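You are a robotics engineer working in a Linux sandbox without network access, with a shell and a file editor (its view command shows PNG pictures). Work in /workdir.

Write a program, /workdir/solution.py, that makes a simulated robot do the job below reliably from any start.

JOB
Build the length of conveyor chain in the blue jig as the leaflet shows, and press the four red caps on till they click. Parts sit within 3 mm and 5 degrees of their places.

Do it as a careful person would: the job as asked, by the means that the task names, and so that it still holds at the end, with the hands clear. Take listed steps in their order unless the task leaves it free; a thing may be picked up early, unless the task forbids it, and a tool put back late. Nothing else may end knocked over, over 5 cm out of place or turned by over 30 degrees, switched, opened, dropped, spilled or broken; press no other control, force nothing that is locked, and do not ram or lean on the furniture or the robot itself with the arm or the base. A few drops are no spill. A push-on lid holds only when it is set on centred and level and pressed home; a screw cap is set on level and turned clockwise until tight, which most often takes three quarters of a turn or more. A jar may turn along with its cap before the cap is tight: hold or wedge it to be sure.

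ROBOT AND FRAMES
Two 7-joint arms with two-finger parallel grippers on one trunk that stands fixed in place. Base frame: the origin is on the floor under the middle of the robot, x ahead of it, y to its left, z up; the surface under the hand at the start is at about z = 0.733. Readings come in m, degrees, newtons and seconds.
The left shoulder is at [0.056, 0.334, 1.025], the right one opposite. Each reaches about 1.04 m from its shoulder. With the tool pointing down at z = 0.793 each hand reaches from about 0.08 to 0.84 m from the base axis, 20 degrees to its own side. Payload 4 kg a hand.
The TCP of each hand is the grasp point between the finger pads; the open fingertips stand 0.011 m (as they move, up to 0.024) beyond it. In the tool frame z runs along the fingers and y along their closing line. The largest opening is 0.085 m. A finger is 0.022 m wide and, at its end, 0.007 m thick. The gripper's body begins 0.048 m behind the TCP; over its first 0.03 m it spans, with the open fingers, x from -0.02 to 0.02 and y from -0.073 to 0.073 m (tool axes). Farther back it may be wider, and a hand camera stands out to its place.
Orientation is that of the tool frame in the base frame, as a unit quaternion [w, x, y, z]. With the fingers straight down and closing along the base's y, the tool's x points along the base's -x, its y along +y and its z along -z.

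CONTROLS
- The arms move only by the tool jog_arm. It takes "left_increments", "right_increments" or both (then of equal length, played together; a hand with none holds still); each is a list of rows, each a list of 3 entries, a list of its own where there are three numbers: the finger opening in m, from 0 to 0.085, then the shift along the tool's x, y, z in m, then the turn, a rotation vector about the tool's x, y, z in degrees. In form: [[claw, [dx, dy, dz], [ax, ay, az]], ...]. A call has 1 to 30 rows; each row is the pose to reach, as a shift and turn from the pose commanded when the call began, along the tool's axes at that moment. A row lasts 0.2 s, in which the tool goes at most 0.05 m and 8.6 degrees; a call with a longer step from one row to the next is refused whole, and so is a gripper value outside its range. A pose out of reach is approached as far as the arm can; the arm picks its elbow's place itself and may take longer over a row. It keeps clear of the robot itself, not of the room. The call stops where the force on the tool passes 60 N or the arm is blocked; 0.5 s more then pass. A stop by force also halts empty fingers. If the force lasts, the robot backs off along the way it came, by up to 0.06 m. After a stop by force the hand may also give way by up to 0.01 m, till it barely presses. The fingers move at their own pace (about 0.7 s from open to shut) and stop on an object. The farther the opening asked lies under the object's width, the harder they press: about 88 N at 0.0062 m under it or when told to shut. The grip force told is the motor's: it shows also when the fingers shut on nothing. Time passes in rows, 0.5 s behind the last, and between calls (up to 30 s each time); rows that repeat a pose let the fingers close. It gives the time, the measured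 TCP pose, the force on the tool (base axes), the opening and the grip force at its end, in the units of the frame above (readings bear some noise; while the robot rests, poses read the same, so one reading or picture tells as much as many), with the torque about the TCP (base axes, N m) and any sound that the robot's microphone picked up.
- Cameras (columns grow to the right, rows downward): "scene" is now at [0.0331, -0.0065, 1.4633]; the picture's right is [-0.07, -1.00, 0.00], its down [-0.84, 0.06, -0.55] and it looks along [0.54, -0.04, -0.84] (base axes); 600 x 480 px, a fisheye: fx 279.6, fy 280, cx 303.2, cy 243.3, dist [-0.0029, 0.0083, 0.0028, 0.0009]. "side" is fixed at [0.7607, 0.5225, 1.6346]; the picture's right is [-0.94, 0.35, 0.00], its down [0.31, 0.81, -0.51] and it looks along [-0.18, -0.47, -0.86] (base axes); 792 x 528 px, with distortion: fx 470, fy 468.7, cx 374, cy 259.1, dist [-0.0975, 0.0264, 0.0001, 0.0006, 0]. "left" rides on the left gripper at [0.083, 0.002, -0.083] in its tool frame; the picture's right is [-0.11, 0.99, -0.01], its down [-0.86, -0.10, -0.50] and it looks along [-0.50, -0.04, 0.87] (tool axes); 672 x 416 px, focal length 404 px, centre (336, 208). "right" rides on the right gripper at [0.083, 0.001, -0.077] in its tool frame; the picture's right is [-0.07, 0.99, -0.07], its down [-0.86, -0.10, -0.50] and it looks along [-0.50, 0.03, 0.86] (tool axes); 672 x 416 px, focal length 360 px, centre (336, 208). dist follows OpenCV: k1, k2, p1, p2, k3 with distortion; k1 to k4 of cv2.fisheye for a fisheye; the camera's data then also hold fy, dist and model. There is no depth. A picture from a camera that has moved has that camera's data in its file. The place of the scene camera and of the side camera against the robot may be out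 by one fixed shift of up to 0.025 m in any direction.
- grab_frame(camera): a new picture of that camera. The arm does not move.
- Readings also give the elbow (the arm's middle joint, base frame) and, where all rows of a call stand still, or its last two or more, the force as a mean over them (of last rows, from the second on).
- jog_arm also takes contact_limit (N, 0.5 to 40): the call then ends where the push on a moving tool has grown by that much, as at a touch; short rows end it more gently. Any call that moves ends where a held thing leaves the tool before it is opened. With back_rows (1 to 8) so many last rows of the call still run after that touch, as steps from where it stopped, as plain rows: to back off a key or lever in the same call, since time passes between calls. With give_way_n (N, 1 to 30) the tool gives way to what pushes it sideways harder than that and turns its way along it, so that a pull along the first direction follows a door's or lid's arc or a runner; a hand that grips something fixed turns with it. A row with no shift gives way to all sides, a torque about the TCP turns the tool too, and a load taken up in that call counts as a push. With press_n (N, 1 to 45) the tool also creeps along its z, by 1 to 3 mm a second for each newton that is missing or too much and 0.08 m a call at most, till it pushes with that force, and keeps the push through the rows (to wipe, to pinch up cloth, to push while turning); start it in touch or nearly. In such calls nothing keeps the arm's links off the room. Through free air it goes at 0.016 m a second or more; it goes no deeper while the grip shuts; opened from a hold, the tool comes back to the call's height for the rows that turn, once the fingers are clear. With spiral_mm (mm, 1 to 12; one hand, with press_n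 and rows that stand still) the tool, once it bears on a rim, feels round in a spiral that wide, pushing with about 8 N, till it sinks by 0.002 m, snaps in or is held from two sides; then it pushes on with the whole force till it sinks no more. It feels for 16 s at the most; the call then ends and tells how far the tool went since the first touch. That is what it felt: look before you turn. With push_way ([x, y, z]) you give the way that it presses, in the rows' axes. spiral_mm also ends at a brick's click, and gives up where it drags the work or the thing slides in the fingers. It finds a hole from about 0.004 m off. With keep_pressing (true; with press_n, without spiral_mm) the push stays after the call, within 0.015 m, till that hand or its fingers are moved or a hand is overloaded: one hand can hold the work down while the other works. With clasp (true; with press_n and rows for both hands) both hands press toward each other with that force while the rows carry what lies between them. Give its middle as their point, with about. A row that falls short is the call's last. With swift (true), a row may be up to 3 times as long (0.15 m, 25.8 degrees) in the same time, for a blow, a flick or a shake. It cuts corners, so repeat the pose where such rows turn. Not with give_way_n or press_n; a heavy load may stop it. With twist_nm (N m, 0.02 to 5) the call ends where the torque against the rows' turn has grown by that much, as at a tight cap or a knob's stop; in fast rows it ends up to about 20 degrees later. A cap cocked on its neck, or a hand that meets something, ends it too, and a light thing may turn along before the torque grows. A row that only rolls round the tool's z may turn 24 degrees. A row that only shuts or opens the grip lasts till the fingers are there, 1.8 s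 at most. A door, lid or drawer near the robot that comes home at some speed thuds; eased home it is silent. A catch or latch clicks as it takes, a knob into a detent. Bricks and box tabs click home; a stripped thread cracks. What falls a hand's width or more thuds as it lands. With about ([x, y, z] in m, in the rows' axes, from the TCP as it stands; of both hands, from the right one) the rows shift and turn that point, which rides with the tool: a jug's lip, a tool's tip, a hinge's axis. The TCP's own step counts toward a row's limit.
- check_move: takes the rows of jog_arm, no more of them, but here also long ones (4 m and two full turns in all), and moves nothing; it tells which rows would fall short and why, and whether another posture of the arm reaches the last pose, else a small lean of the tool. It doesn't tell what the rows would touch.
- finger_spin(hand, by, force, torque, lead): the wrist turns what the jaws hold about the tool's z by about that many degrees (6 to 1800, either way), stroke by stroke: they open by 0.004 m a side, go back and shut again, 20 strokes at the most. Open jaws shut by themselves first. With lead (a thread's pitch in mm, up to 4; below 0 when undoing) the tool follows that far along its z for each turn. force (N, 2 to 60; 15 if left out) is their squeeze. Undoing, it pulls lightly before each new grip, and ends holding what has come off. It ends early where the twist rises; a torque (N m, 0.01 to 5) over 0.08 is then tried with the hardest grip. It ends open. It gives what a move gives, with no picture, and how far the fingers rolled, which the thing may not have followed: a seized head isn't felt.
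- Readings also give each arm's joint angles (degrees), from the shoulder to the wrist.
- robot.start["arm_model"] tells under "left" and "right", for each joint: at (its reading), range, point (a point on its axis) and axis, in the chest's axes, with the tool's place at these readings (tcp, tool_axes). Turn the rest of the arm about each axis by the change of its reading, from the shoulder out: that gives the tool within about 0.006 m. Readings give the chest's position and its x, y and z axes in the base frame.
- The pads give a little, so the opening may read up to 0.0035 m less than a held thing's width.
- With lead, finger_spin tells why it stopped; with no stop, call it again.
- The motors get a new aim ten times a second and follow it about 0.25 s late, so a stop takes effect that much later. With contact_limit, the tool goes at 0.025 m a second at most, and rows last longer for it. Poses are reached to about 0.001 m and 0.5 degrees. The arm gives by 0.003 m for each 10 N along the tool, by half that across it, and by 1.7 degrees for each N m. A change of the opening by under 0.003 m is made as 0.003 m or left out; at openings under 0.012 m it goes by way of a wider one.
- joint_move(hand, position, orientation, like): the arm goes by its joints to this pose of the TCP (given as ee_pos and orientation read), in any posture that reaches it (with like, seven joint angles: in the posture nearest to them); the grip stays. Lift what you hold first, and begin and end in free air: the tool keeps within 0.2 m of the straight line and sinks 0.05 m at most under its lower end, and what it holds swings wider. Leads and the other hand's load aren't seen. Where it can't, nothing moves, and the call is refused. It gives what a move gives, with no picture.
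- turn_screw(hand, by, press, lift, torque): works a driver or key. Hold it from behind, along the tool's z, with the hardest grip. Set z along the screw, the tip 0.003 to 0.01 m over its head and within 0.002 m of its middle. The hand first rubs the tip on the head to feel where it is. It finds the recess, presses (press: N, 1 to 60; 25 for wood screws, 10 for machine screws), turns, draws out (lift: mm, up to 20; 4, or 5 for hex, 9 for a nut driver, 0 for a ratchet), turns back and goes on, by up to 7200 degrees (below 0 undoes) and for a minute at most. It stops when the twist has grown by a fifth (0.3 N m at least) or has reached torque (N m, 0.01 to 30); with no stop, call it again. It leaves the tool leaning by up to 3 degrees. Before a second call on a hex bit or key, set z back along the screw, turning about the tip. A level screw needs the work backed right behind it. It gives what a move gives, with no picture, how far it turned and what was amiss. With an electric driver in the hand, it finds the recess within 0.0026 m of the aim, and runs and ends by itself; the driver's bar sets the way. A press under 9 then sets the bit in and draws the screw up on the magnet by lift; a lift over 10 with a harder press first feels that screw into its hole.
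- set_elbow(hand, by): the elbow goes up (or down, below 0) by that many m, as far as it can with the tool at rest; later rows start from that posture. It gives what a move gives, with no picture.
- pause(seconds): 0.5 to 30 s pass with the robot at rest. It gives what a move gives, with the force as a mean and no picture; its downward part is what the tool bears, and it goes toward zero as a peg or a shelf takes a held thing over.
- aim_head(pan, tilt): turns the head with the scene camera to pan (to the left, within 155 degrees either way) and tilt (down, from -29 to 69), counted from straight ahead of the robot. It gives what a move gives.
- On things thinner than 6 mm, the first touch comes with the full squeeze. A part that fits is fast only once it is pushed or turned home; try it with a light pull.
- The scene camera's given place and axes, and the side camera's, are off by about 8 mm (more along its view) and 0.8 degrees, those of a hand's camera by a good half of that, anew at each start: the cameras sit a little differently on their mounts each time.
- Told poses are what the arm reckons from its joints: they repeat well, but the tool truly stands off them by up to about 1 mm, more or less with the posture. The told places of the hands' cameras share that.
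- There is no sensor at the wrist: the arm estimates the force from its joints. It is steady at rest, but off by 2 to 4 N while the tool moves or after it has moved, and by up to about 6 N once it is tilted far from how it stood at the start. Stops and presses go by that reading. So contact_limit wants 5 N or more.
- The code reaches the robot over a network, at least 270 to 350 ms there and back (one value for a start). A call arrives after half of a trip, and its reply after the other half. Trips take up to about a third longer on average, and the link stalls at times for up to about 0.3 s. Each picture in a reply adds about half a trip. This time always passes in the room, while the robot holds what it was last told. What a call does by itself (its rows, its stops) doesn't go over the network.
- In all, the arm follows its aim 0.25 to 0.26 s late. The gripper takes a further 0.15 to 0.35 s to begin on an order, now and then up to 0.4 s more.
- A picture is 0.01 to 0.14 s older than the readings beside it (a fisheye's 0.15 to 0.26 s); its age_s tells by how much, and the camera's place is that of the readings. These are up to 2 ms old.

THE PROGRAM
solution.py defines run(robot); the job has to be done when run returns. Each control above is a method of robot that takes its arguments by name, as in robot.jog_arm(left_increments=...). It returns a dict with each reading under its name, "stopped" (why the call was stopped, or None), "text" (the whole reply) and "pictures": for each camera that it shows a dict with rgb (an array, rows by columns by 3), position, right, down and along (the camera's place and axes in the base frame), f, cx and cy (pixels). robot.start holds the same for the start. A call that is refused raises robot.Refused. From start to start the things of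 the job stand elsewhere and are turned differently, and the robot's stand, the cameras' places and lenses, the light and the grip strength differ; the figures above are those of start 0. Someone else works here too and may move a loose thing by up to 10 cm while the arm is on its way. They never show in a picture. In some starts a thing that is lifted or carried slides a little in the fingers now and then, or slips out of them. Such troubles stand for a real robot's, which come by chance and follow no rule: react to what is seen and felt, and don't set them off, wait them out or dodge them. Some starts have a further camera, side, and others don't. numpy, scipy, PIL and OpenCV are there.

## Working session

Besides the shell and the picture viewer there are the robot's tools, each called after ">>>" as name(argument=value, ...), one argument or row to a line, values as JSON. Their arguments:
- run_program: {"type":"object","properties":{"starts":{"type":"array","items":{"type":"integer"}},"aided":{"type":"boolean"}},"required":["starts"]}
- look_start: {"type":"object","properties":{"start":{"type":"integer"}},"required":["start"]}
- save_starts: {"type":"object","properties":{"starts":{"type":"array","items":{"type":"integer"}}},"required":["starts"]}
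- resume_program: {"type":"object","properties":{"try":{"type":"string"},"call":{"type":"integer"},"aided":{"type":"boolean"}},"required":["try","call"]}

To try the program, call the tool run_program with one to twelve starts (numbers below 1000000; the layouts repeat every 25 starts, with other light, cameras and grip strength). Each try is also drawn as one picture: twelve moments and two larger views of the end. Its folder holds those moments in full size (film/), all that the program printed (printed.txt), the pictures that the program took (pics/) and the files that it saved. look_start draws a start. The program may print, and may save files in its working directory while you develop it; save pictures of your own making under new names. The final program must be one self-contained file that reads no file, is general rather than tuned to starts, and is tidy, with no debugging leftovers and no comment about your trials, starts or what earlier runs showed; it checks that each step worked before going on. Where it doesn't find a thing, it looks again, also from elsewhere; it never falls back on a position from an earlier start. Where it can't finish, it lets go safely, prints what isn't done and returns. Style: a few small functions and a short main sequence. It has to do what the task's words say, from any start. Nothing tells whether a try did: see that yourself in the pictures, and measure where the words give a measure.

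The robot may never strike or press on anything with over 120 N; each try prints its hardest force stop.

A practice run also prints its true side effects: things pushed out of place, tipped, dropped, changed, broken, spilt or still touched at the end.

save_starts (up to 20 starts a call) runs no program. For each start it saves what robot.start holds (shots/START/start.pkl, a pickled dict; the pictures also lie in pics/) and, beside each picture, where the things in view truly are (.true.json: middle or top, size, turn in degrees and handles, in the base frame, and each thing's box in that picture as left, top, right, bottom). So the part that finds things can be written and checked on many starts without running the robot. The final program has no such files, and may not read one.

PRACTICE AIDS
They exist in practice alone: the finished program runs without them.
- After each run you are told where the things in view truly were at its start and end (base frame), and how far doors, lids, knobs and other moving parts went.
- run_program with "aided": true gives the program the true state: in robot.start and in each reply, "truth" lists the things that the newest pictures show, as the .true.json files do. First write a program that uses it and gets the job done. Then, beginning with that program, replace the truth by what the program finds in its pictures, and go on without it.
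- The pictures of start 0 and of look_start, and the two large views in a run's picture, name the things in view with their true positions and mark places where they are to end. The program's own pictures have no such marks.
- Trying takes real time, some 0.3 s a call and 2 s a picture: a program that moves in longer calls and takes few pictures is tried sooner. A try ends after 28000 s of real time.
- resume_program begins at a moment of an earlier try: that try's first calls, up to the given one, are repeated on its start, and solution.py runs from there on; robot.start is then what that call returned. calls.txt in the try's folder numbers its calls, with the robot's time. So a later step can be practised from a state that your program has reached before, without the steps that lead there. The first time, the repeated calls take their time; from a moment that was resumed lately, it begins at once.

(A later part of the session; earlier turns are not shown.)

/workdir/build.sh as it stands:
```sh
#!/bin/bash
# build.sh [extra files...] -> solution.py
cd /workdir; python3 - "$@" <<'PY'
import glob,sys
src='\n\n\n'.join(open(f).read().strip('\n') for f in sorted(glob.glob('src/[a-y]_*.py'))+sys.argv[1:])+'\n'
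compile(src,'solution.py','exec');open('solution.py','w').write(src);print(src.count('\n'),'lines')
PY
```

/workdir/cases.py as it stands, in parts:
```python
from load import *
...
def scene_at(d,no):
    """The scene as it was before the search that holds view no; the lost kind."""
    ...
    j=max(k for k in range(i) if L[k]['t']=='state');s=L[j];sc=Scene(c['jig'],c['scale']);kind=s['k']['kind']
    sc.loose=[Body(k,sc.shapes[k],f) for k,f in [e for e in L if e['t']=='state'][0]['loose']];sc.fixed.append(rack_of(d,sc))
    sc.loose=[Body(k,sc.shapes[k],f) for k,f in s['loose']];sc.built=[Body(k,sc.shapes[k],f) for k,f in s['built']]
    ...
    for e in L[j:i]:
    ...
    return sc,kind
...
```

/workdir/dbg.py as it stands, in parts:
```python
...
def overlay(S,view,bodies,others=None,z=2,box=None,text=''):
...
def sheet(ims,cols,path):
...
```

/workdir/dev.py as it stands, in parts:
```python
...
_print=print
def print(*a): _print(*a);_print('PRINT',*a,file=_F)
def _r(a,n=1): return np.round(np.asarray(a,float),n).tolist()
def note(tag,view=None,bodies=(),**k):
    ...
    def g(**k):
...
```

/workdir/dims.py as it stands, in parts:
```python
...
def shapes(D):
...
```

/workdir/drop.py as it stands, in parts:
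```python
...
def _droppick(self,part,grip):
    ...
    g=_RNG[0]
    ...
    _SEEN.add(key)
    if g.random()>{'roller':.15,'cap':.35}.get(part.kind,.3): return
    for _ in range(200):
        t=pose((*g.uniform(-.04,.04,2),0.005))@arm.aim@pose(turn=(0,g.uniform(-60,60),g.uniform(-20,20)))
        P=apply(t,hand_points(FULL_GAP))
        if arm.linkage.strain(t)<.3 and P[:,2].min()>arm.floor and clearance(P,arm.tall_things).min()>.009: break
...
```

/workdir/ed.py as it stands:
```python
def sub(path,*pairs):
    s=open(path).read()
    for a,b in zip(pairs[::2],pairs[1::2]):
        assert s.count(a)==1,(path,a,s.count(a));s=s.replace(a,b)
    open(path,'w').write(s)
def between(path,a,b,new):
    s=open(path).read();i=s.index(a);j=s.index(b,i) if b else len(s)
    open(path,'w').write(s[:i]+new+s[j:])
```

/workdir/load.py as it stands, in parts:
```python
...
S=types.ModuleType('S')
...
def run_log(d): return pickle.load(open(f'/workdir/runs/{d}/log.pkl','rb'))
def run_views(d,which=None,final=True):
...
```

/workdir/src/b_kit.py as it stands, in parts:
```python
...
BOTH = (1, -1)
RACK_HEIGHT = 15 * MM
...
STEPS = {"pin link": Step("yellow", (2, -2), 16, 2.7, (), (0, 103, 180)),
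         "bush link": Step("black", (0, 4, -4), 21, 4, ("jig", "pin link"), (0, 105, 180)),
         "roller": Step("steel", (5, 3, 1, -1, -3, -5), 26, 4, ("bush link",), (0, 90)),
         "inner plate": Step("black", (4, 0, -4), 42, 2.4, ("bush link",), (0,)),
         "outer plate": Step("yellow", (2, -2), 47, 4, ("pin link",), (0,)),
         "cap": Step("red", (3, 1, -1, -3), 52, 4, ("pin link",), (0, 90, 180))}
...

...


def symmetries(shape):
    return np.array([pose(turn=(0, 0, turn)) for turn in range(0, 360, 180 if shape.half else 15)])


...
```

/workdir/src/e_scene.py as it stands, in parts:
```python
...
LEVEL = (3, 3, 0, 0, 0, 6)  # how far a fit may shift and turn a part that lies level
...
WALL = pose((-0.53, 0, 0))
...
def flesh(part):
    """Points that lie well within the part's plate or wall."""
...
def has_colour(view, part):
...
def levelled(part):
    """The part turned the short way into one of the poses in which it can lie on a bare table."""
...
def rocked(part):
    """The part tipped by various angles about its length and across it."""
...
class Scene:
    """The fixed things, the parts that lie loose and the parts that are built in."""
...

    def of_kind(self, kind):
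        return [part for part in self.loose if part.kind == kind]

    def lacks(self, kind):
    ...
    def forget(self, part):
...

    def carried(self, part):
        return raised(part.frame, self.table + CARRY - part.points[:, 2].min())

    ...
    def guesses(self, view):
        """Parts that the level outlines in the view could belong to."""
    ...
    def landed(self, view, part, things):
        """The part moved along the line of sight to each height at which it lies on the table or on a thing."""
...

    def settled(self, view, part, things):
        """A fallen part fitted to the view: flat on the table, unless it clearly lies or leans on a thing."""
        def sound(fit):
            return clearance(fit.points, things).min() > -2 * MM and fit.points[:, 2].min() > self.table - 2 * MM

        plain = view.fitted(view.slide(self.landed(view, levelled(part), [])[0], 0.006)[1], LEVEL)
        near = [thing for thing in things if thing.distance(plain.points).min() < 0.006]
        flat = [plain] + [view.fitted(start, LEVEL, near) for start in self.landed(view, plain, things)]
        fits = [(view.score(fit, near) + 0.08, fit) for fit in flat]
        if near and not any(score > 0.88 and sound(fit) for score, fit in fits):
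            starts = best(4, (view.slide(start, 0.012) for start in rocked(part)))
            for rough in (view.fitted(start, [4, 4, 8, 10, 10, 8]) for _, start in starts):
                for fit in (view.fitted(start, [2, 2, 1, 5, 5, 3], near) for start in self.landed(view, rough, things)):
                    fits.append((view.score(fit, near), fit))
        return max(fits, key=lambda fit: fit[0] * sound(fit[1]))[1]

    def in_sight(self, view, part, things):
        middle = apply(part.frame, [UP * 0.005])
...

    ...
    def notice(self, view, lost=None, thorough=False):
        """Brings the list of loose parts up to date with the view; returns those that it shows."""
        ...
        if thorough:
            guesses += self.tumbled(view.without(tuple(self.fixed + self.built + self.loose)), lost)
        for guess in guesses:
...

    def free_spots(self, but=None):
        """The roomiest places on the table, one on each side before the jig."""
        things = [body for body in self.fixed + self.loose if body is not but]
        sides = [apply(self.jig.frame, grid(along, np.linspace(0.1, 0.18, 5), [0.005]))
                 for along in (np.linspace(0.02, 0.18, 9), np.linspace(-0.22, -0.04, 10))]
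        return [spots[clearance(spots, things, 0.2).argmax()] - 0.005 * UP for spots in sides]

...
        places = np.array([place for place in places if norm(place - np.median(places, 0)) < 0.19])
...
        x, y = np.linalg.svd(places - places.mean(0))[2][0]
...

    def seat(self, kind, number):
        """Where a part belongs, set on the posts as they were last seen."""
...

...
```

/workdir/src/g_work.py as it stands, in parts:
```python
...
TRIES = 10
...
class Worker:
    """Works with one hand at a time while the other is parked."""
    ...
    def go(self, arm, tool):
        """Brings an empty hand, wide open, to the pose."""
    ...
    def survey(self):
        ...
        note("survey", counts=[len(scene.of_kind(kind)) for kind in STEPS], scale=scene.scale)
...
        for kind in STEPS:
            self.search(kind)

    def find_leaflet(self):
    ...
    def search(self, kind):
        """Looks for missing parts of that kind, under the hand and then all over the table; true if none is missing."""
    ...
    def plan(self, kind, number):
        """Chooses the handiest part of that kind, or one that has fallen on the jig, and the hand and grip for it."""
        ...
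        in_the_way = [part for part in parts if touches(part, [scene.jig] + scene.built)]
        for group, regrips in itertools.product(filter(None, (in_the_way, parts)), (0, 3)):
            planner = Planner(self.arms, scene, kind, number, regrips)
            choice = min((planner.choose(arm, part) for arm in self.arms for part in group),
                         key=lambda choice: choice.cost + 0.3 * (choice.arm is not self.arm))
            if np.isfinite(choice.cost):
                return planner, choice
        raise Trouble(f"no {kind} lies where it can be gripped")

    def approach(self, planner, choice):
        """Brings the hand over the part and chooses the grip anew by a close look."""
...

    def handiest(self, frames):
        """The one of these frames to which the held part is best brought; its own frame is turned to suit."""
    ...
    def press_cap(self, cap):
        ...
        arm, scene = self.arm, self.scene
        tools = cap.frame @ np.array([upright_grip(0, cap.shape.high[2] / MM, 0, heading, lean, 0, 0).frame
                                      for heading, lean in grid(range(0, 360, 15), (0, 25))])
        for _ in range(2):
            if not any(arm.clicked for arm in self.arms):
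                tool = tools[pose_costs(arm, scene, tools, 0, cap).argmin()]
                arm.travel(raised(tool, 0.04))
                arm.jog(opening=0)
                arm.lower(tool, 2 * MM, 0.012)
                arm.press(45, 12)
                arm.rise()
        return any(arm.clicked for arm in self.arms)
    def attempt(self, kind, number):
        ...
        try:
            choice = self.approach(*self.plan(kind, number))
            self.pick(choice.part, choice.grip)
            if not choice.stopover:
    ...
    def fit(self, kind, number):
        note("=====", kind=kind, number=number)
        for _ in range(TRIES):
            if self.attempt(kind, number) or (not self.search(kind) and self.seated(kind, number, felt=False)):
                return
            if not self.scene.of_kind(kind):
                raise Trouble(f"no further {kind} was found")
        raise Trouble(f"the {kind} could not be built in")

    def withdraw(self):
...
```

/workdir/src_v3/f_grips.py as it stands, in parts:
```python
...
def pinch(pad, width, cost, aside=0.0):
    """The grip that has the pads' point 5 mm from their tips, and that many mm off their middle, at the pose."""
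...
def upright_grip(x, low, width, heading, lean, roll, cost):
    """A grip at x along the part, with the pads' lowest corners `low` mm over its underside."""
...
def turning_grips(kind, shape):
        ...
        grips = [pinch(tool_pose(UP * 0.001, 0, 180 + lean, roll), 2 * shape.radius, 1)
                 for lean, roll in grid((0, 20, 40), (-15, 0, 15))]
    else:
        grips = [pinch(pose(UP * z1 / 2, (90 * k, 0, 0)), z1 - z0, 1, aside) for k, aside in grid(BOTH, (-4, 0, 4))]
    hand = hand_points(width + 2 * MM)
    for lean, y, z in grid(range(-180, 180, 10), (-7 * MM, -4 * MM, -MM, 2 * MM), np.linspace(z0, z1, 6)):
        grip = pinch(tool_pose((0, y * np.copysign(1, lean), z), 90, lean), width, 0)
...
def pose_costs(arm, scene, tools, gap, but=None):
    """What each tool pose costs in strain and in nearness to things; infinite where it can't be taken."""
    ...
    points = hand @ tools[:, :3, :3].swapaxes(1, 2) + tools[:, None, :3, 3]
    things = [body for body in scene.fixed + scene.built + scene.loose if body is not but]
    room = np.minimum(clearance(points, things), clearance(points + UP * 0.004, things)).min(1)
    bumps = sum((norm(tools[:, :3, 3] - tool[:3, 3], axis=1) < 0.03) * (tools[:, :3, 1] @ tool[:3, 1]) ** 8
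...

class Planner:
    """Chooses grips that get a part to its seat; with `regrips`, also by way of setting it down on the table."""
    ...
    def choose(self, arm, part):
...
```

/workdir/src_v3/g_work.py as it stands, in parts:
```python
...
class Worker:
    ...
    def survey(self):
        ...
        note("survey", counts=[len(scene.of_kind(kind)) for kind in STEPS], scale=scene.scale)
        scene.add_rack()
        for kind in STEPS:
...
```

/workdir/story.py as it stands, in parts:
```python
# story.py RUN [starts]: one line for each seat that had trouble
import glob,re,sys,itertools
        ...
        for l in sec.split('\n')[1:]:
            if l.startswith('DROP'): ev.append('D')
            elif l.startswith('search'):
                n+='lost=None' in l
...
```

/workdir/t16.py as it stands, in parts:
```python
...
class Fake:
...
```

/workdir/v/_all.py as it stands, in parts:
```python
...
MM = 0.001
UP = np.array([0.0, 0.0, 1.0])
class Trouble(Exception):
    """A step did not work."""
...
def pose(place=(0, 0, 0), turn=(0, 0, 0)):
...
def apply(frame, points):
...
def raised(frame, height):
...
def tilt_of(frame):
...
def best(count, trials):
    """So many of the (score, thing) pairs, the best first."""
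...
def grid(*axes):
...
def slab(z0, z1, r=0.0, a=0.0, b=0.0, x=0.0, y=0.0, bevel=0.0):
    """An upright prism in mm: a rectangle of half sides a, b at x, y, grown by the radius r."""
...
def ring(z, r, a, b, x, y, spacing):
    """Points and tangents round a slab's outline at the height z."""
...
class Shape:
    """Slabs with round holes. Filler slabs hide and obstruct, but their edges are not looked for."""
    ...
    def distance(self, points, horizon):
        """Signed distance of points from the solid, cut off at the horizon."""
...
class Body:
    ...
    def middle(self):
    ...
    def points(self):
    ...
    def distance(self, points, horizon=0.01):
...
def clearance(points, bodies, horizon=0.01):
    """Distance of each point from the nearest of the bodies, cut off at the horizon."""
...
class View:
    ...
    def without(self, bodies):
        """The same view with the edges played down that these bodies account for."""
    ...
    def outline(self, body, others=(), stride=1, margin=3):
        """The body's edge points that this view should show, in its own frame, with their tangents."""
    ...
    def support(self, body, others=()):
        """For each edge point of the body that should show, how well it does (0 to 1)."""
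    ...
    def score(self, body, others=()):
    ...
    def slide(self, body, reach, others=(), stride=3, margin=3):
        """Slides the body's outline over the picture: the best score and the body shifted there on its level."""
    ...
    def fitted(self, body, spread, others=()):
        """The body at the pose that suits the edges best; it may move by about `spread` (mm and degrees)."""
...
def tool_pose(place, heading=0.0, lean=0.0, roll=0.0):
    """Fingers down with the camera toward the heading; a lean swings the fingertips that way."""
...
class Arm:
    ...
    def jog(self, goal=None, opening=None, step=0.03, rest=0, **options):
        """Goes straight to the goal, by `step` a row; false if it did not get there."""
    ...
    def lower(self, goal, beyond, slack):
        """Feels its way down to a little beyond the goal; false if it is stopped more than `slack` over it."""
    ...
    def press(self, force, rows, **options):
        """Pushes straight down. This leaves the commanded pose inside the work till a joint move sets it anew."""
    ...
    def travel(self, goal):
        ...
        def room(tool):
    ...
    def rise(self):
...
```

View /workdir/v/show.png

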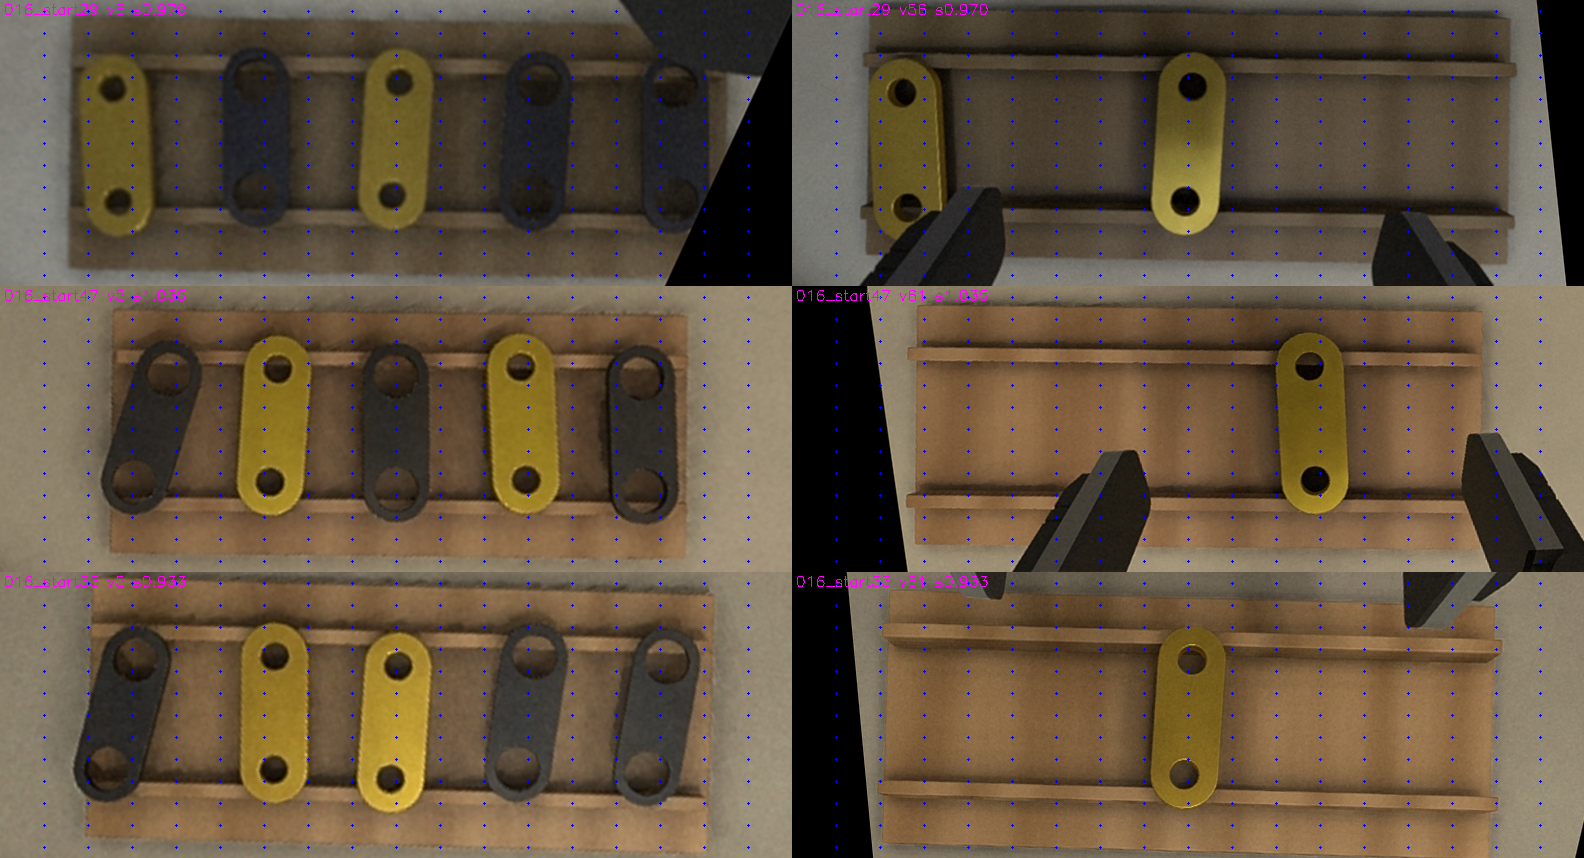

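```bash
cd /workdir && python3 - <<'E'
from ed import *
between('src/e_scene.py','    def add_rack(','    def seat(','''    def add_rack(self, views):
        """The rack runs along the row of plates; its size is taken from the view that shows it best."""
        places = [part.frame[:2, 3] for part in self.loose if "plate" in part.kind]
        places = np.array([place for place in places if norm(place - np.median(places, 0)) < 0.19])
        if len(places) < 2:
            raise Trouble("the plates on their rack were not found")
        x, y = np.linalg.svd(places - places.mean(0))[2][0]
        frame = pose((*places.mean(0), self.table), (0, 0, np.degrees(np.arctan2(y, x))))
        racks = [Body("rack", rack_shape(length, width), frame @ pose(turn=(0, 0, turn)))
                 for length, width, turn in grid(range(160, 119, -4), range(48, 63, 2), np.linspace(-2.4, 2.4, 5))]
        view = max(views, key=lambda view: len(view.outline(racks[0])[0]) ** 2 / norm((view.camera - frame)[:3, 3]))
        trials = best(8, (view.slide(rack, 0.035, self.loose) for rack in racks))
        fits = (view.fitted(rack, LEVEL, self.loose) for _, rack in trials)
        self.fixed.append(max(fits, key=lambda rack: view.score(rack, self.loose)))

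''')
sub('src/b_kit.py','def symmetries(','''def rack_shape(half_length, half_width):
    rails = [slab(6, RACK_HEIGHT / MM, a=half_length, b=2.5, y=k * 0.61 * half_width) for k in BOTH]
    return Shape([slab(0, 6, a=half_length, b=half_width)] + rails, spacing=3)


def symmetries(''')
sub('src/g_work.py','scene.add_rack()','scene.add_rack([view for _, view in views])')
sub('cases.py',";sc.add_rack()",";sc.fixed.append(rack_of(d,sc))",'def scene_at(','''def rack_of(d,sc,draw=None):
    f=f'v/rack_{d}.pkl'
    if draw is not None or not os.path.exists(f):
        V,_=run_views(d,range(7));sc.add_rack(V);r=sc.fixed.pop();pickle.dump((r.shape.high[:2]/MM,r.frame),open(f,'wb'))
    s,fr=pickle.load(open(f,'rb'));return Body('rack',rack_shape(*s),fr)
def scene_at(''')
E
cat > t22.py <<'E'
from cases import *
ims=[]
for f in sorted(glob.glob('runs/01[346]_*/log.pkl'))[int(sys.argv[1])::2]:
    d=f.split('/')[1];L=run_log(d);c=[e for e in L if e['t']=='cal']
    n=[e['no'] for e in L if e['t']=='note' and e['tag']=='close' and e['bodies'] and 'plate' in e['bodies'][0][0]]
    if not c or not n: continue
    sc=Scene(c[0]['jig'],c[0]['scale']);sc.loose=[Body(k,sc.shapes[k],f) for k,f in [e for e in L if e['t']=='state'][0]['loose']]
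    t=time.time();r=rack_of(d,sc,1);(v,),_=run_views(d,[n[-1]]);g=v.fitted(r,LEVEL)
    print(d[1:3],d[9:],*(r.shape.high[:2]*1e3).round(),'s%.2f'%v.score(r),*((inv(r.frame)@g.frame)[:2,3]*1e3).round(1),'t%d'%(time.time()-t),end=' | ')
    ims.append(dbg.overlay(S,v,[r],z=.75,text=d))
dbg.sheet(ims[2:11],3,f'v/show{sys.argv[1]}.png')
E
export OMP_NUM_THREADS=1 OPENBLAS_NUM_THREADS=1; (python3 t22.py 0 > v/o0.txt 2>&1 &  python3 t22.py 1 > v/o1.txt 2>&1; wait); cat v/o0.txt v/o1.txt | tail -20
```

```text
13 1 144.0 52.0 s0.42 -0.1 0.3 t3 | 13 12 120.0 56.0 s0.46 0.7 -0.3 t4 | 13 21 136.0 52.0 s0.55 0.6 0.0 t3 | 13 5 132.0 56.0 s0.39 -0.2 0.8 t4 | 13 7 136.0 54.0 s0.12 -0.5 2.0 t3 | 14 15 136.0 58.0 s0.41 -1.0 -0.2 t3 | 14 17 156.0 56.0 s0.17 0.5 -1.5 t3 | 14 19 156.0 58.0 s0.46 -0.2 -0.8 t3 | 14 22 132.0 62.0 s0.48 0.1 0.0 t3 | 14 24 140.0 58.0 s0.35 -1.2 0.7 t3 | 16 33 132.0 56.0 s0.40 0.3 0.2 t3 | 16 39 156.0 62.0 s0.33 1.6 0.7 t3 | 16 41 120.0 52.0 s0.36 1.2 -1.1 t3 | 16 45 136.0 58.0 s0.50 0.2 0.1 t3 | 13 11 148.0 56.0 s0.28 0.8 -0.9 t3 | 13 13 140.0 56.0 s0.28 0.5 1.0 t3 | 13 2 140.0 52.0 s0.39 2.5 0.4 t3 | 13 6 148.0 60.0 s0.56 -0.4 -0.3 t4 | 13 9 144.0 56.0 s0.13 -0.6 1.2 t3 | 14 16 120.0 52.0 s0.09 -0.1 0.5 t3 | 14 18 136.0 56.0 s0.25 0.8 -0.6 t4 | 14 20 140.0 56.0 s0.52 0.6 -0.1 t3 | 14 23 152.0 52.0 s0.30 -0.8 -1.3 t4 | 16 29 144.0 58.0 s0.28 -0.6 -1.4 t3 | 16 35 140.0 54.0 s0.34 0.1 0.8 t3 | 16 40 136.0 62.0 s0.51 -0.9 0.1 t3 | 16 42 156.0 54.0 s0.47 0.1 -0.3 t3 | 16 47 132.0 58.0 s0.41 -0.4 1.2 t3 | 
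```

View /workdir/v/show0.png

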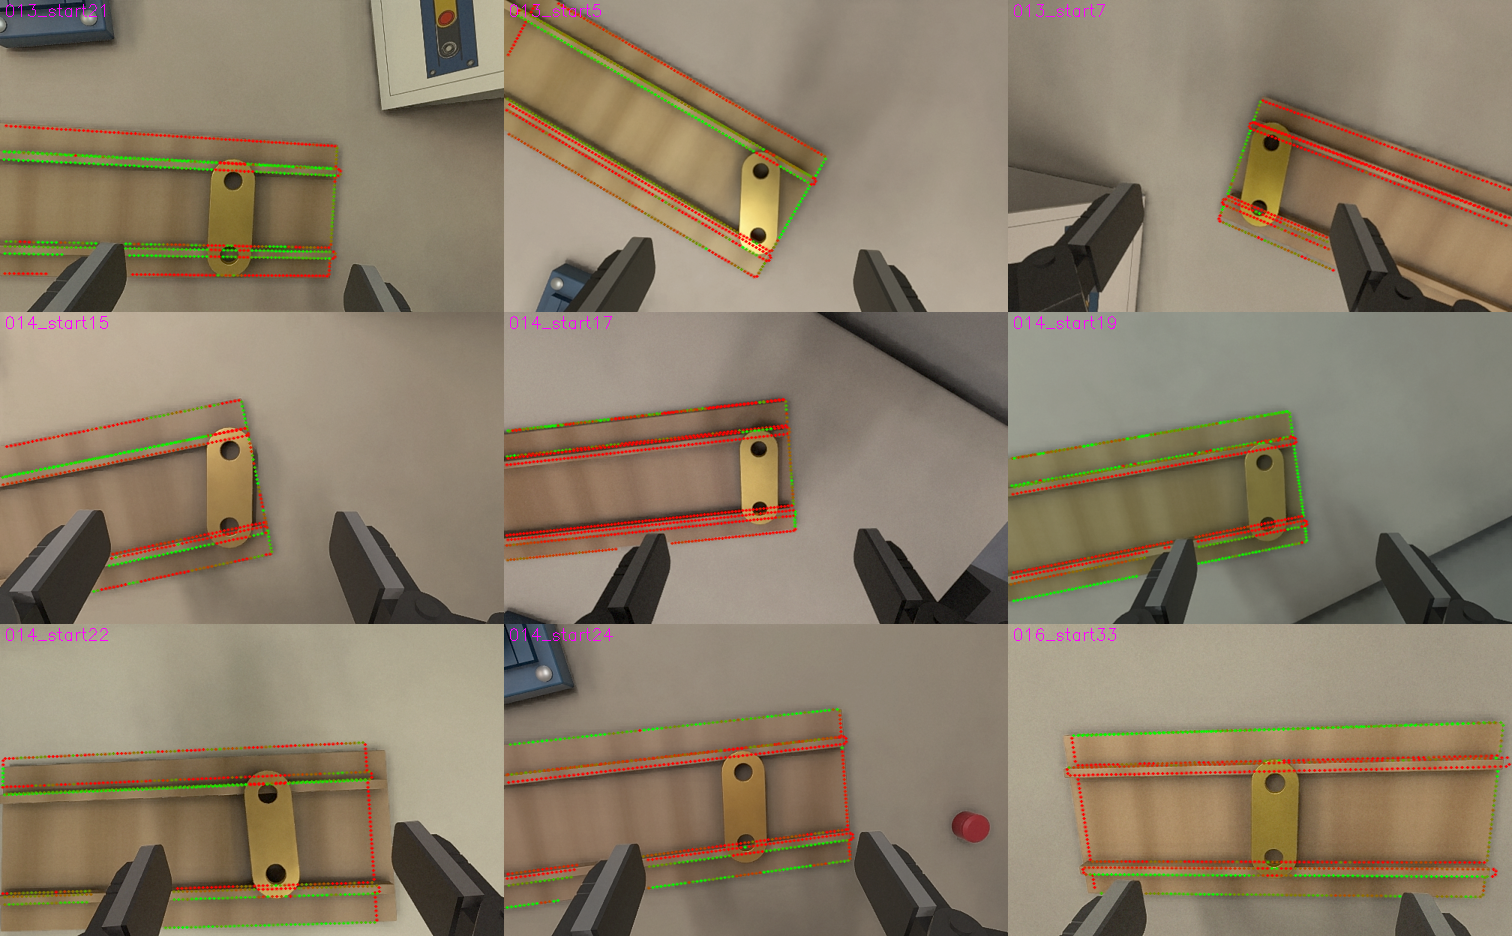

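```bash
cd /workdir && python3 - <<'E'
from ed import *
between('src/e_scene.py','    def add_rack(','    def seat(','''    def place_rack(self):
        """The rack runs along the row of plates."""
        places = [part.frame[:2, 3] for part in self.loose if "plate" in part.kind]
        places = np.array([place for place in places if norm(place - np.median(places, 0)) < 0.19])
        if len(places) > 1:
            x, y = np.linalg.svd(places - places.mean(0))[2][0]
            frame = pose((*places.mean(0), self.table), (0, 0, np.degrees(np.arctan2(y, x))))
            rack = Body("rack", rack_shape(np.ptp(places @ (x, y)) / MM / 2 + 22), frame)
            self.fixed = [body for body in self.fixed if body.kind != "rack"] + [rack]

''')
between('src/b_kit.py','def rack_shape(','def symmetries(','''def rack_shape(half):
    return Shape([slab(0, 6, a=half, b=56)] + [slab(0, RACK_HEIGHT / MM, a=half, b=3.2, y=k * 33.5) for k in BOTH])


''')
sub('src/g_work.py','''        scene.add_rack([view for _, view in views])
        for kind in STEPS:
''','''        for kind in STEPS:
            scene.place_rack()
''')
between('src/e_scene.py','    def settled(','    def in_sight(','''    def settled(self, view, part, things):
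        """A fallen part fitted to the view: level, unless it clearly leans on one of the things."""
        def merit(fit, bonus):
            play = min(clearance(fit.points, things).min(), fit.points[:, 2].min() - self.table)
            return (view.score(fit, near) + bonus) * (-3.3 * MM < play < 2 * MM), fit

        plain = view.fitted(view.slide(self.landed(view, levelled(part), [])[0], 0.006)[1], LEVEL)
        near = [thing for thing in things if thing.distance(plain.points).min() < 0.006]
        fits = [merit(view.fitted(start, LEVEL, near), 0.1) for start in [plain] + self.landed(view, plain, things)]
        if near and all(score < 0.9 for score, _ in fits):
            for _, start in best(4, (view.slide(start, 0.012) for start in rocked(part))):
                rough = view.fitted(start, [4, 4, 8, 10, 10, 8])
                fits += [merit(rough, 0)] + [merit(view.fitted(start, [2, 2, 1, 5, 5, 3], near), 0.04)
                                             for start in self.landed(view, rough, things)]
        return best(1, fits)[0][1]

''')
between('cases.py','def rack_of','def scene_at','')
sub('cases.py',";sc.fixed.append(rack_of(d,sc))",";sc.place_rack()")
E
python3 t19.py 016_28:15 014_17:62,63,64,54 014_16:63,71,75,76,77,78,79,80,82,84 014_23:66,83 013_12:53 014_18:62 014_19:57 014_24:60
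```

```text
16_28:15T pin link [(69, -0.4, 0.73)] 14
14_17:62T inner plate [(17, 1.6, 0.73)] 4
14_17:63T inner plate [(21, -0.4, 0.78)] 3
14_17:64T inner plate [(17, 0.9, 0.79)] 4
14_17:54T inner plate [(11, 6.3, 0.87)] 4
14_16:63 inner plate [(15, 6.5, 0.83)] 1
14_16:71T outer plate [(13, 4.2, 0.63)] 7
14_16:76T outer plate [] 8
14_16:77 outer plate [(20, 5.4, 0.74)] 2
14_16:78T outer plate [(19, 5.8, 0.79), (9, -3.0, 0.56)] 8
14_16:79 outer plate [(19, 5.3, 0.75)] 2
14_16:80T outer plate [(9, -2.6, 0.58)] 7
14_16:82T outer plate [(16, -3.3, 0.55)] 9
14_16:84T outer plate [] 8
14_23:66 inner plate [(0, 15.3, 0.83)] 1
14_23:83 outer plate [(0, 15.3, 0.93)] 1
13_12:53T inner plate [(11, -0.6, 0.83)] 4
14_18:62 inner plate [(17, 0.7, 0.87)] 1
14_19:57 inner plate [(10, 7.1, 0.84)] 1
14_24:60 inner plate [(20, 2.6, 0.83)] 2
```

```bash
cd /workdir && cat > t20.py <<'E'
from cases import *
d='014_start16'
for no in (76,78,80):
    sc,kind=scene_at(d,no);(v,),_=run_views(d,[no]);things=sc.fixed+sc.built+sc.loose;w=v.without(tuple(things))
    for g in [g for g in sc.guesses(v) if g.kind==kind and has_colour(v,g)][:2]:
        for e in (v,w):
            f=sc.settled(e,g,things);print(no,'t%d plain %.2f wo %.2f z%.1f vis %.2f'%(tilt_of(f.frame),v.score(f,things),w.score(f,things),(f.points[:,2].min()-sc.table)*1e3,len(v.support(f,things))/len(v.outline(f)[0])),f.middle.round(3))
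E
python3 t20.py; python3 t19.py 014_16:71,78,80,82 >/dev/null
```

```text
76 t0 plain 0.89 wo 0.89 z0.3 vis 0.32 [ 0.53  -0.378  0.739]
76 t0 plain 0.89 wo 0.89 z0.3 vis 0.32 [ 0.53  -0.378  0.739]
76 t51 plain 0.46 wo 0.45 z6.4 vis 1.00 [ 0.605 -0.408  0.761]
76 t51 plain 0.45 wo 0.45 z6.1 vis 1.00 [ 0.606 -0.408  0.761]
78 t0 plain 0.91 wo 0.91 z0.3 vis 0.30 [ 0.531 -0.371  0.739]
78 t0 plain 0.91 wo 0.91 z0.3 vis 0.30 [ 0.531 -0.371  0.739]
78 t0 plain 0.44 wo 0.44 z0.3 vis 0.41 [ 0.595 -0.323  0.739]
78 t0 plain 0.44 wo 0.44 z0.3 vis 0.41 [ 0.595 -0.323  0.739]
80 t0 plain 0.90 wo 0.88 z0.3 vis 0.26 [ 0.533 -0.363  0.739]
80 t0 plain 0.90 wo 0.88 z0.3 vis 0.26 [ 0.533 -0.363  0.739]
80 t48 plain 0.49 wo 0.36 z6.3 vis 1.00 [ 0.633 -0.402  0.755]
80 t0 plain 0.32 wo 0.31 z15.3 vis 1.00 [ 0.625 -0.404  0.754]
```

View /workdir/v/show.png

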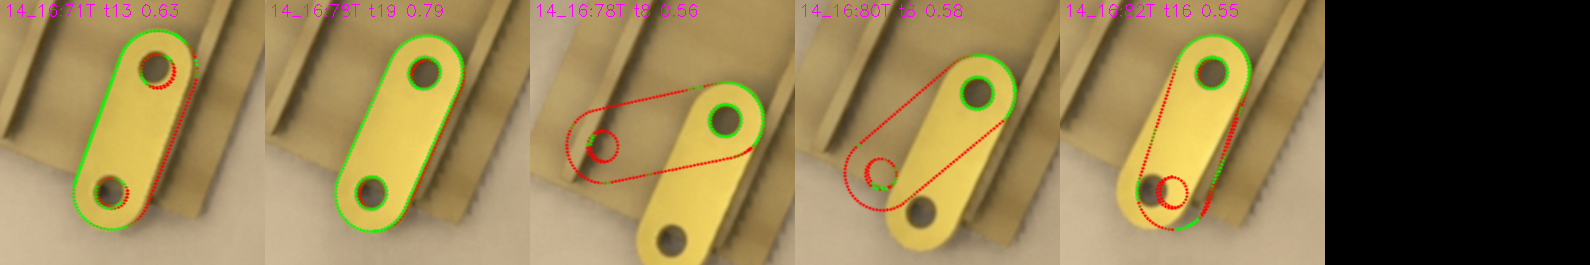

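```bash
cd /workdir && python3 - <<'E'
from ed import *
sub('src/b_kit.py','Shape([slab(0, 6, a=half, b=56)]','Shape([slab(-9, 6, a=half, b=56)]')
sub('src/e_scene.py','(view.score(fit, near) + bonus)','(view.score(fit) + bonus)')
E
python3 t19.py 016_28:15 014_17:62,63,64,54 014_16:63,71,76,77,78,79,80,82,84 014_23:66,83 013_12:53 014_18:62 014_19:57 014_24:60
```

```text
16_28:15T pin link [(69, -0.4, 0.73)] 13
14_17:62T inner plate [(21, -0.4, 0.75)] 4
14_17:63T inner plate [(21, -0.4, 0.78)] 3
14_17:64T inner plate [(17, 0.9, 0.79)] 4
14_17:54 inner plate [(10, 5.9, 0.88)] 1
14_16:63 inner plate [(15, 6.5, 0.83)] 1
14_16:71 outer plate [(20, 5.4, 0.76)] 2
14_16:76 outer plate [(19, 5.6, 0.8)] 3
14_16:77 outer plate [(20, 5.4, 0.74)] 2
14_16:78 outer plate [(19, 5.8, 0.79)] 3
14_16:79 outer plate [(19, 5.3, 0.75)] 2
14_16:80 outer plate [(19, 5.7, 0.8)] 2
14_16:82 outer plate [(19, 6.0, 0.78)] 3
14_16:84 outer plate [(20, 5.8, 0.79)] 3
14_23:66 inner plate [(0, 15.3, 0.83)] 1
14_23:83 outer plate [(0, 15.3, 0.93)] 1
13_12:53T inner plate [(11, -0.6, 0.83)] 4
14_18:62 inner plate [(17, 0.7, 0.87)] 1
14_19:57 inner plate [(10, 7.1, 0.84)] 1
14_24:60 inner plate [(20, 2.6, 0.83)] 2
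```

```bash
cd /workdir && python3 - <<'E'
from ed import *
sub('src/f_grips.py','''class Planner:''','''def poking_tools(point):
    """Tool poses that have the tips of the shut fingers on the point."""
    return pose(point) @ np.array([upright_grip(0, 0, 0, heading, lean, 0, 0).frame
                                   for heading, lean in grid(range(0, 360, 15), (0, 25))])


def choose_drag(arms, scene, part):
    """The hand, the tool pose and the shift that best slide a hemmed-in part to where it has room."""
    def crowding(shifts):
        return (clearance(part.points[::3] + 2 * MM * UP + shifts[:, None], scene.things(part)) < 0).mean()

    spot = flesh(part).mean(0)
    spot[2] = part.points[norm((part.points - spot)[:, :2], axis=1) < 0.018, 2].max()
    tools, ways = poking_tools(spot), ring(0, 1, 0, 0, 0, 0, np.pi / 12)[0]
    options = []
    for shift in np.vstack([0.02 * ways, 0.04 * ways]):
        path = np.outer((0, 0.3, 0.6, 1), shift)
        cost = 300 * crowding(path) + 100 * crowding(shift + 0.014 * ways) + 20 * norm(shift)
        for arm in arms:
            costs = np.max([pose_costs(arm, scene, pose(step) @ tools, 0, part) for step in path], axis=0)
            options.append((-cost - costs.min(), (arm, tools[costs.argmin()], shift)))
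    merit, drag = best(1, options)[0]
    if np.isinf(merit):
        raise Trouble(f"the {part.kind} lies where the fingers can't get at it")
    return drag


class Planner:''',
'    things = [body for body in scene.fixed + scene.built + scene.loose if body is not but]\n','    things = scene.things(but)\n',
'''                 for lean, roll in grid((0, 20, 40), (-15, 0, 15))]
''','''                 for lean, roll in grid((0, 20, 40), (-15, 0, 15))]
        edge = pose((0, shape.radius - 5 * MM, z0 / 2), (-90, 0, 0))
        grips += [pinch(edge @ tool_pose((0, 0, 0), heading, lean), z0, 2)
                  for heading, lean in grid((0, 180), (0, 20, 40))]
''')
sub('src/e_scene.py','''    def of_kind(''','''    def things(self, but=None):
        return [body for body in self.fixed + self.built + self.loose if body is not but]

    def of_kind(''','tuple(self.fixed + self.built + self.loose)','tuple(self.things())',
'''    def free_spots(self, but=None):''','    def free_spots(self):',
'''        things = [body for body in self.fixed + self.loose if body is not but]
''','','clearance(spots, things, 0.2)','clearance(spots, self.things(), 0.2)',
'''    def carried(''','''    def stubborn(self, part):
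        """Whether gripping has failed there again and again."""
        return sum(norm(tool[:3, 3] - part.middle) < 0.04 for tool in self.blocked) > 2

    def carried(''')
sub('src/g_work.py','''            if np.isfinite(choice.cost):
                return planner, choice
        raise Trouble(f"no {kind} lies where it can be gripped")
''','''            if np.isfinite(choice.cost):
                break
        return planner, choice
''','''        for group, regrips in itertools.product(filter(None, (in_the_way, parts)), (0, 3)):''','        for regrips in (0, 3):',
'for part in group),','for part in in_the_way or parts),',
'''    def handiest(''','''    def poke(self, arm, tool):
        self.go(arm, raised(tool, max(0.04, arm.floor + 0.04 - tool[2, 3])))
        arm.jog(opening=0)
        return arm.jog(raised(tool, 0.02), step=0.005, contact_limit=10) and arm.lower(tool, 0.006, 0.012)

    def drag(self, part):
        """Slides the part away from what hems it in, with the fingertips on top of it."""
        self.scene.forget(part)
        self.scene.blocked.clear()
        arm, tool, shift = choose_drag(self.arms, self.scene, part)
        note("drag", shift=shift / MM)
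        if self.poke(arm, tool):
            arm.press(10, 1, goal=pose(shift) @ arm.aim, step=0.003)
        arm.rise()

    def handiest(''',
'''        tools = cap.frame @ np.array([upright_grip(0, cap.shape.high[2] / MM, 0, heading, lean, 0, 0).frame
                                      for heading, lean in grid(range(0, 360, 15), (0, 25))])
''','''        tools = poking_tools(apply(cap.frame, UP * cap.shape.high))
''','''            if not any(arm.clicked for arm in self.arms):
                tool = tools[pose_costs(arm, scene, tools, 0, cap).argmin()]
                arm.travel(raised(tool, 0.04))
                arm.jog(opening=0)
                arm.lower(tool, 2 * MM, 0.012)
                arm.press(45, 12)
''','''            if not any(arm.clicked for arm in self.arms):
                if self.poke(arm, tools[pose_costs(arm, scene, tools, 0, cap).argmin()]):
                    arm.press(45, 12)
''','''            choice = self.approach(*self.plan(kind, number))
''','''            planner, choice = self.plan(kind, number)
            if np.isinf(choice.cost) or self.scene.stubborn(choice.part):
                self.drag(choice.part)
                return False
            choice = self.approach(planner, choice)
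''','''        for _ in range(TRIES):
''','''        for _ in range(TRIES):
            if not self.scene.of_kind(kind):
                raise Trouble(f"no further {kind} was found")
''','''                return
            if not self.scene.of_kind(kind):
                raise Trouble(f"no further {kind} was found")
''','''                return
''')
E
cat > t23.py <<'E'
from cases import *
from t16 import Fake
S.note=lambda *a,**k:None
for a in sys.argv[1:]:
    d,no=a.split(':');d=d.replace('_','_start');no=int(no)
    sc,kind=scene_at(d,no);(v,),_=run_views(d,[no]);old=list(sc.loose);sc.notice(v,kind)
    if sc.lacks(kind): sc.notice(v,kind,True)
    p=[p for p in sc.of_kind(kind) if all(norm(p.middle-o.middle)>.008 for o in old)][0]
    W=Worker(Fake(3));W.scene=sc
    for arm in W.arms: arm.linkage.wall=sc.jig.frame@WALL
    n=STEPS[kind].seats[sum(b.kind==kind for b in sc.built)];out=[]
    for r in(0,3):
        t=time.time();P=Planner(W.arms,sc,kind,n,r);c=min((P.choose(arm,p) for arm in W.arms),key=lambda c:c.cost);T=p.frame@c.grip.frame
        out.append('%.1f w%.0f L%.0f R%.0f %ds;'%(c.cost,c.grip.width*1e3,*np.degrees(np.arcsin(T[2,:2])),time.time()-t))
    t=time.time();arm,tool,sh=choose_drag(W.arms,sc,p)
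    print(a,kind,*out,'drag',arm.side,(sh*1e3).round(),'own',(sh@p.frame[:3,:3]*1e3).round(),round(time.time()-t))
E
python3 t23.py 016_28:15 014_17:62 014_16:63 014_16:76 014_23:66 014_23:83 014_24:60 013_9:73
```

```text
016_28:15 pin link 4.2 w11 L-28 R-10 0s; 4.2 w11 L-28 R-10 22s; drag left [  8. -18.   0.] own [ 15.   4. -12.] 8
014_17:62 inner plate 2.9 w28 L18 R13 0s; 2.9 w28 L18 R13 2s; drag right [  8. -18.   0.] own [-17.  -8.   6.] 4
014_16:63 inner plate 1.1 w29 L15 R-1 0s; 1.1 w29 L15 R-1 2s; drag right [18. -8.  0.] own [ -8. -18.  -2.] 5
014_16:76 outer plate 4.2 w29 L9 R-2 0s; 4.2 w29 L9 R-2 2s; drag right [-20.   3.   0.] own [20. -1.  0.] 5
014_23:66 inner plate 5.1 w28 L30 R-16 0s; 5.1 w28 L30 R-16 2s; drag right [-18.   8.   0.] own [ 5. 19.  0.] 5
014_23:83 outer plate inf w28 L-20 R17 0s; inf w28 L-20 R17 2s; drag right [20.  3.  0.] own [  4. -20.   0.] 5
014_24:60 inner plate 0.9 w29 L10 R-0 1s; 0.9 w29 L10 R-0 2s; drag right [ 16. -12.   0.] own [-12. -15.  -4.] 7
013_9:73 cap inf w24 L-0 R-90 0s; 7.6 w24 L-20 R0 86s; drag right [18.  8.  0.] own [ -8.   0. -18.] 9
```

```bash
cd /workdir && python3 - <<'E'
from ed import *
sub('drop.py','''        t=pose((*g.uniform(-.04,.04,2),0.005))@arm.aim@pose(turn=(0,g.uniform(-60,60),g.uniform(-20,20)))
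''','''        to=apply(self.scene.jig.frame,(g.uniform(-.13,.13),g.choice((-1,1))*g.uniform(.02,.06),0))-arm.aim[:3,3]
        t=pose((*(to[:2] if far else to[:2]*g.uniform(0,.2)+g.uniform(-.02,.02,2)),0.005))@arm.aim@pose(turn=(0,g.uniform(-25,25),g.uniform(-20,20)))
''','    for _ in range(200):\n','    far=g.random()<(.4 if "plate" in part.kind else .8)\n    for _ in range(200):\n',
"{'roller':.15,'cap':.35}.get(part.kind,.3)","{'roller':.12,'cap':.25}.get(part.kind,.22 if 'link' in part.kind else .4)",
'def print(','''_fit=Worker.fit
def _dragfit(self,kind,number):
    g=np.random.default_rng(int(self.scene.scale*1e6)+len(self.scene.built))
    if g.random()<(.2 if 'plate' in kind else .04):
        p=self.scene.of_kind(kind)[0];note('PREDRAG',kind=kind,at=p.middle*1e3);self.drag(p);self.search(kind)
        note('POSTDRAG',by=min((q.middle-p.middle for q in self.scene.of_kind(kind)),key=norm)*1e3)
    _fit(self,kind,number)
Worker.fit=_dragfit
def print(''')
sub('story.py',"if l.startswith('DROP'): ev.append('D')","if l.startswith('DROP'): ev.append('D')\n            elif l.startswith('drag'): ev.append('DRAG')")
E
./build.sh dev.py drop.py
```

```text
1572 lines
```

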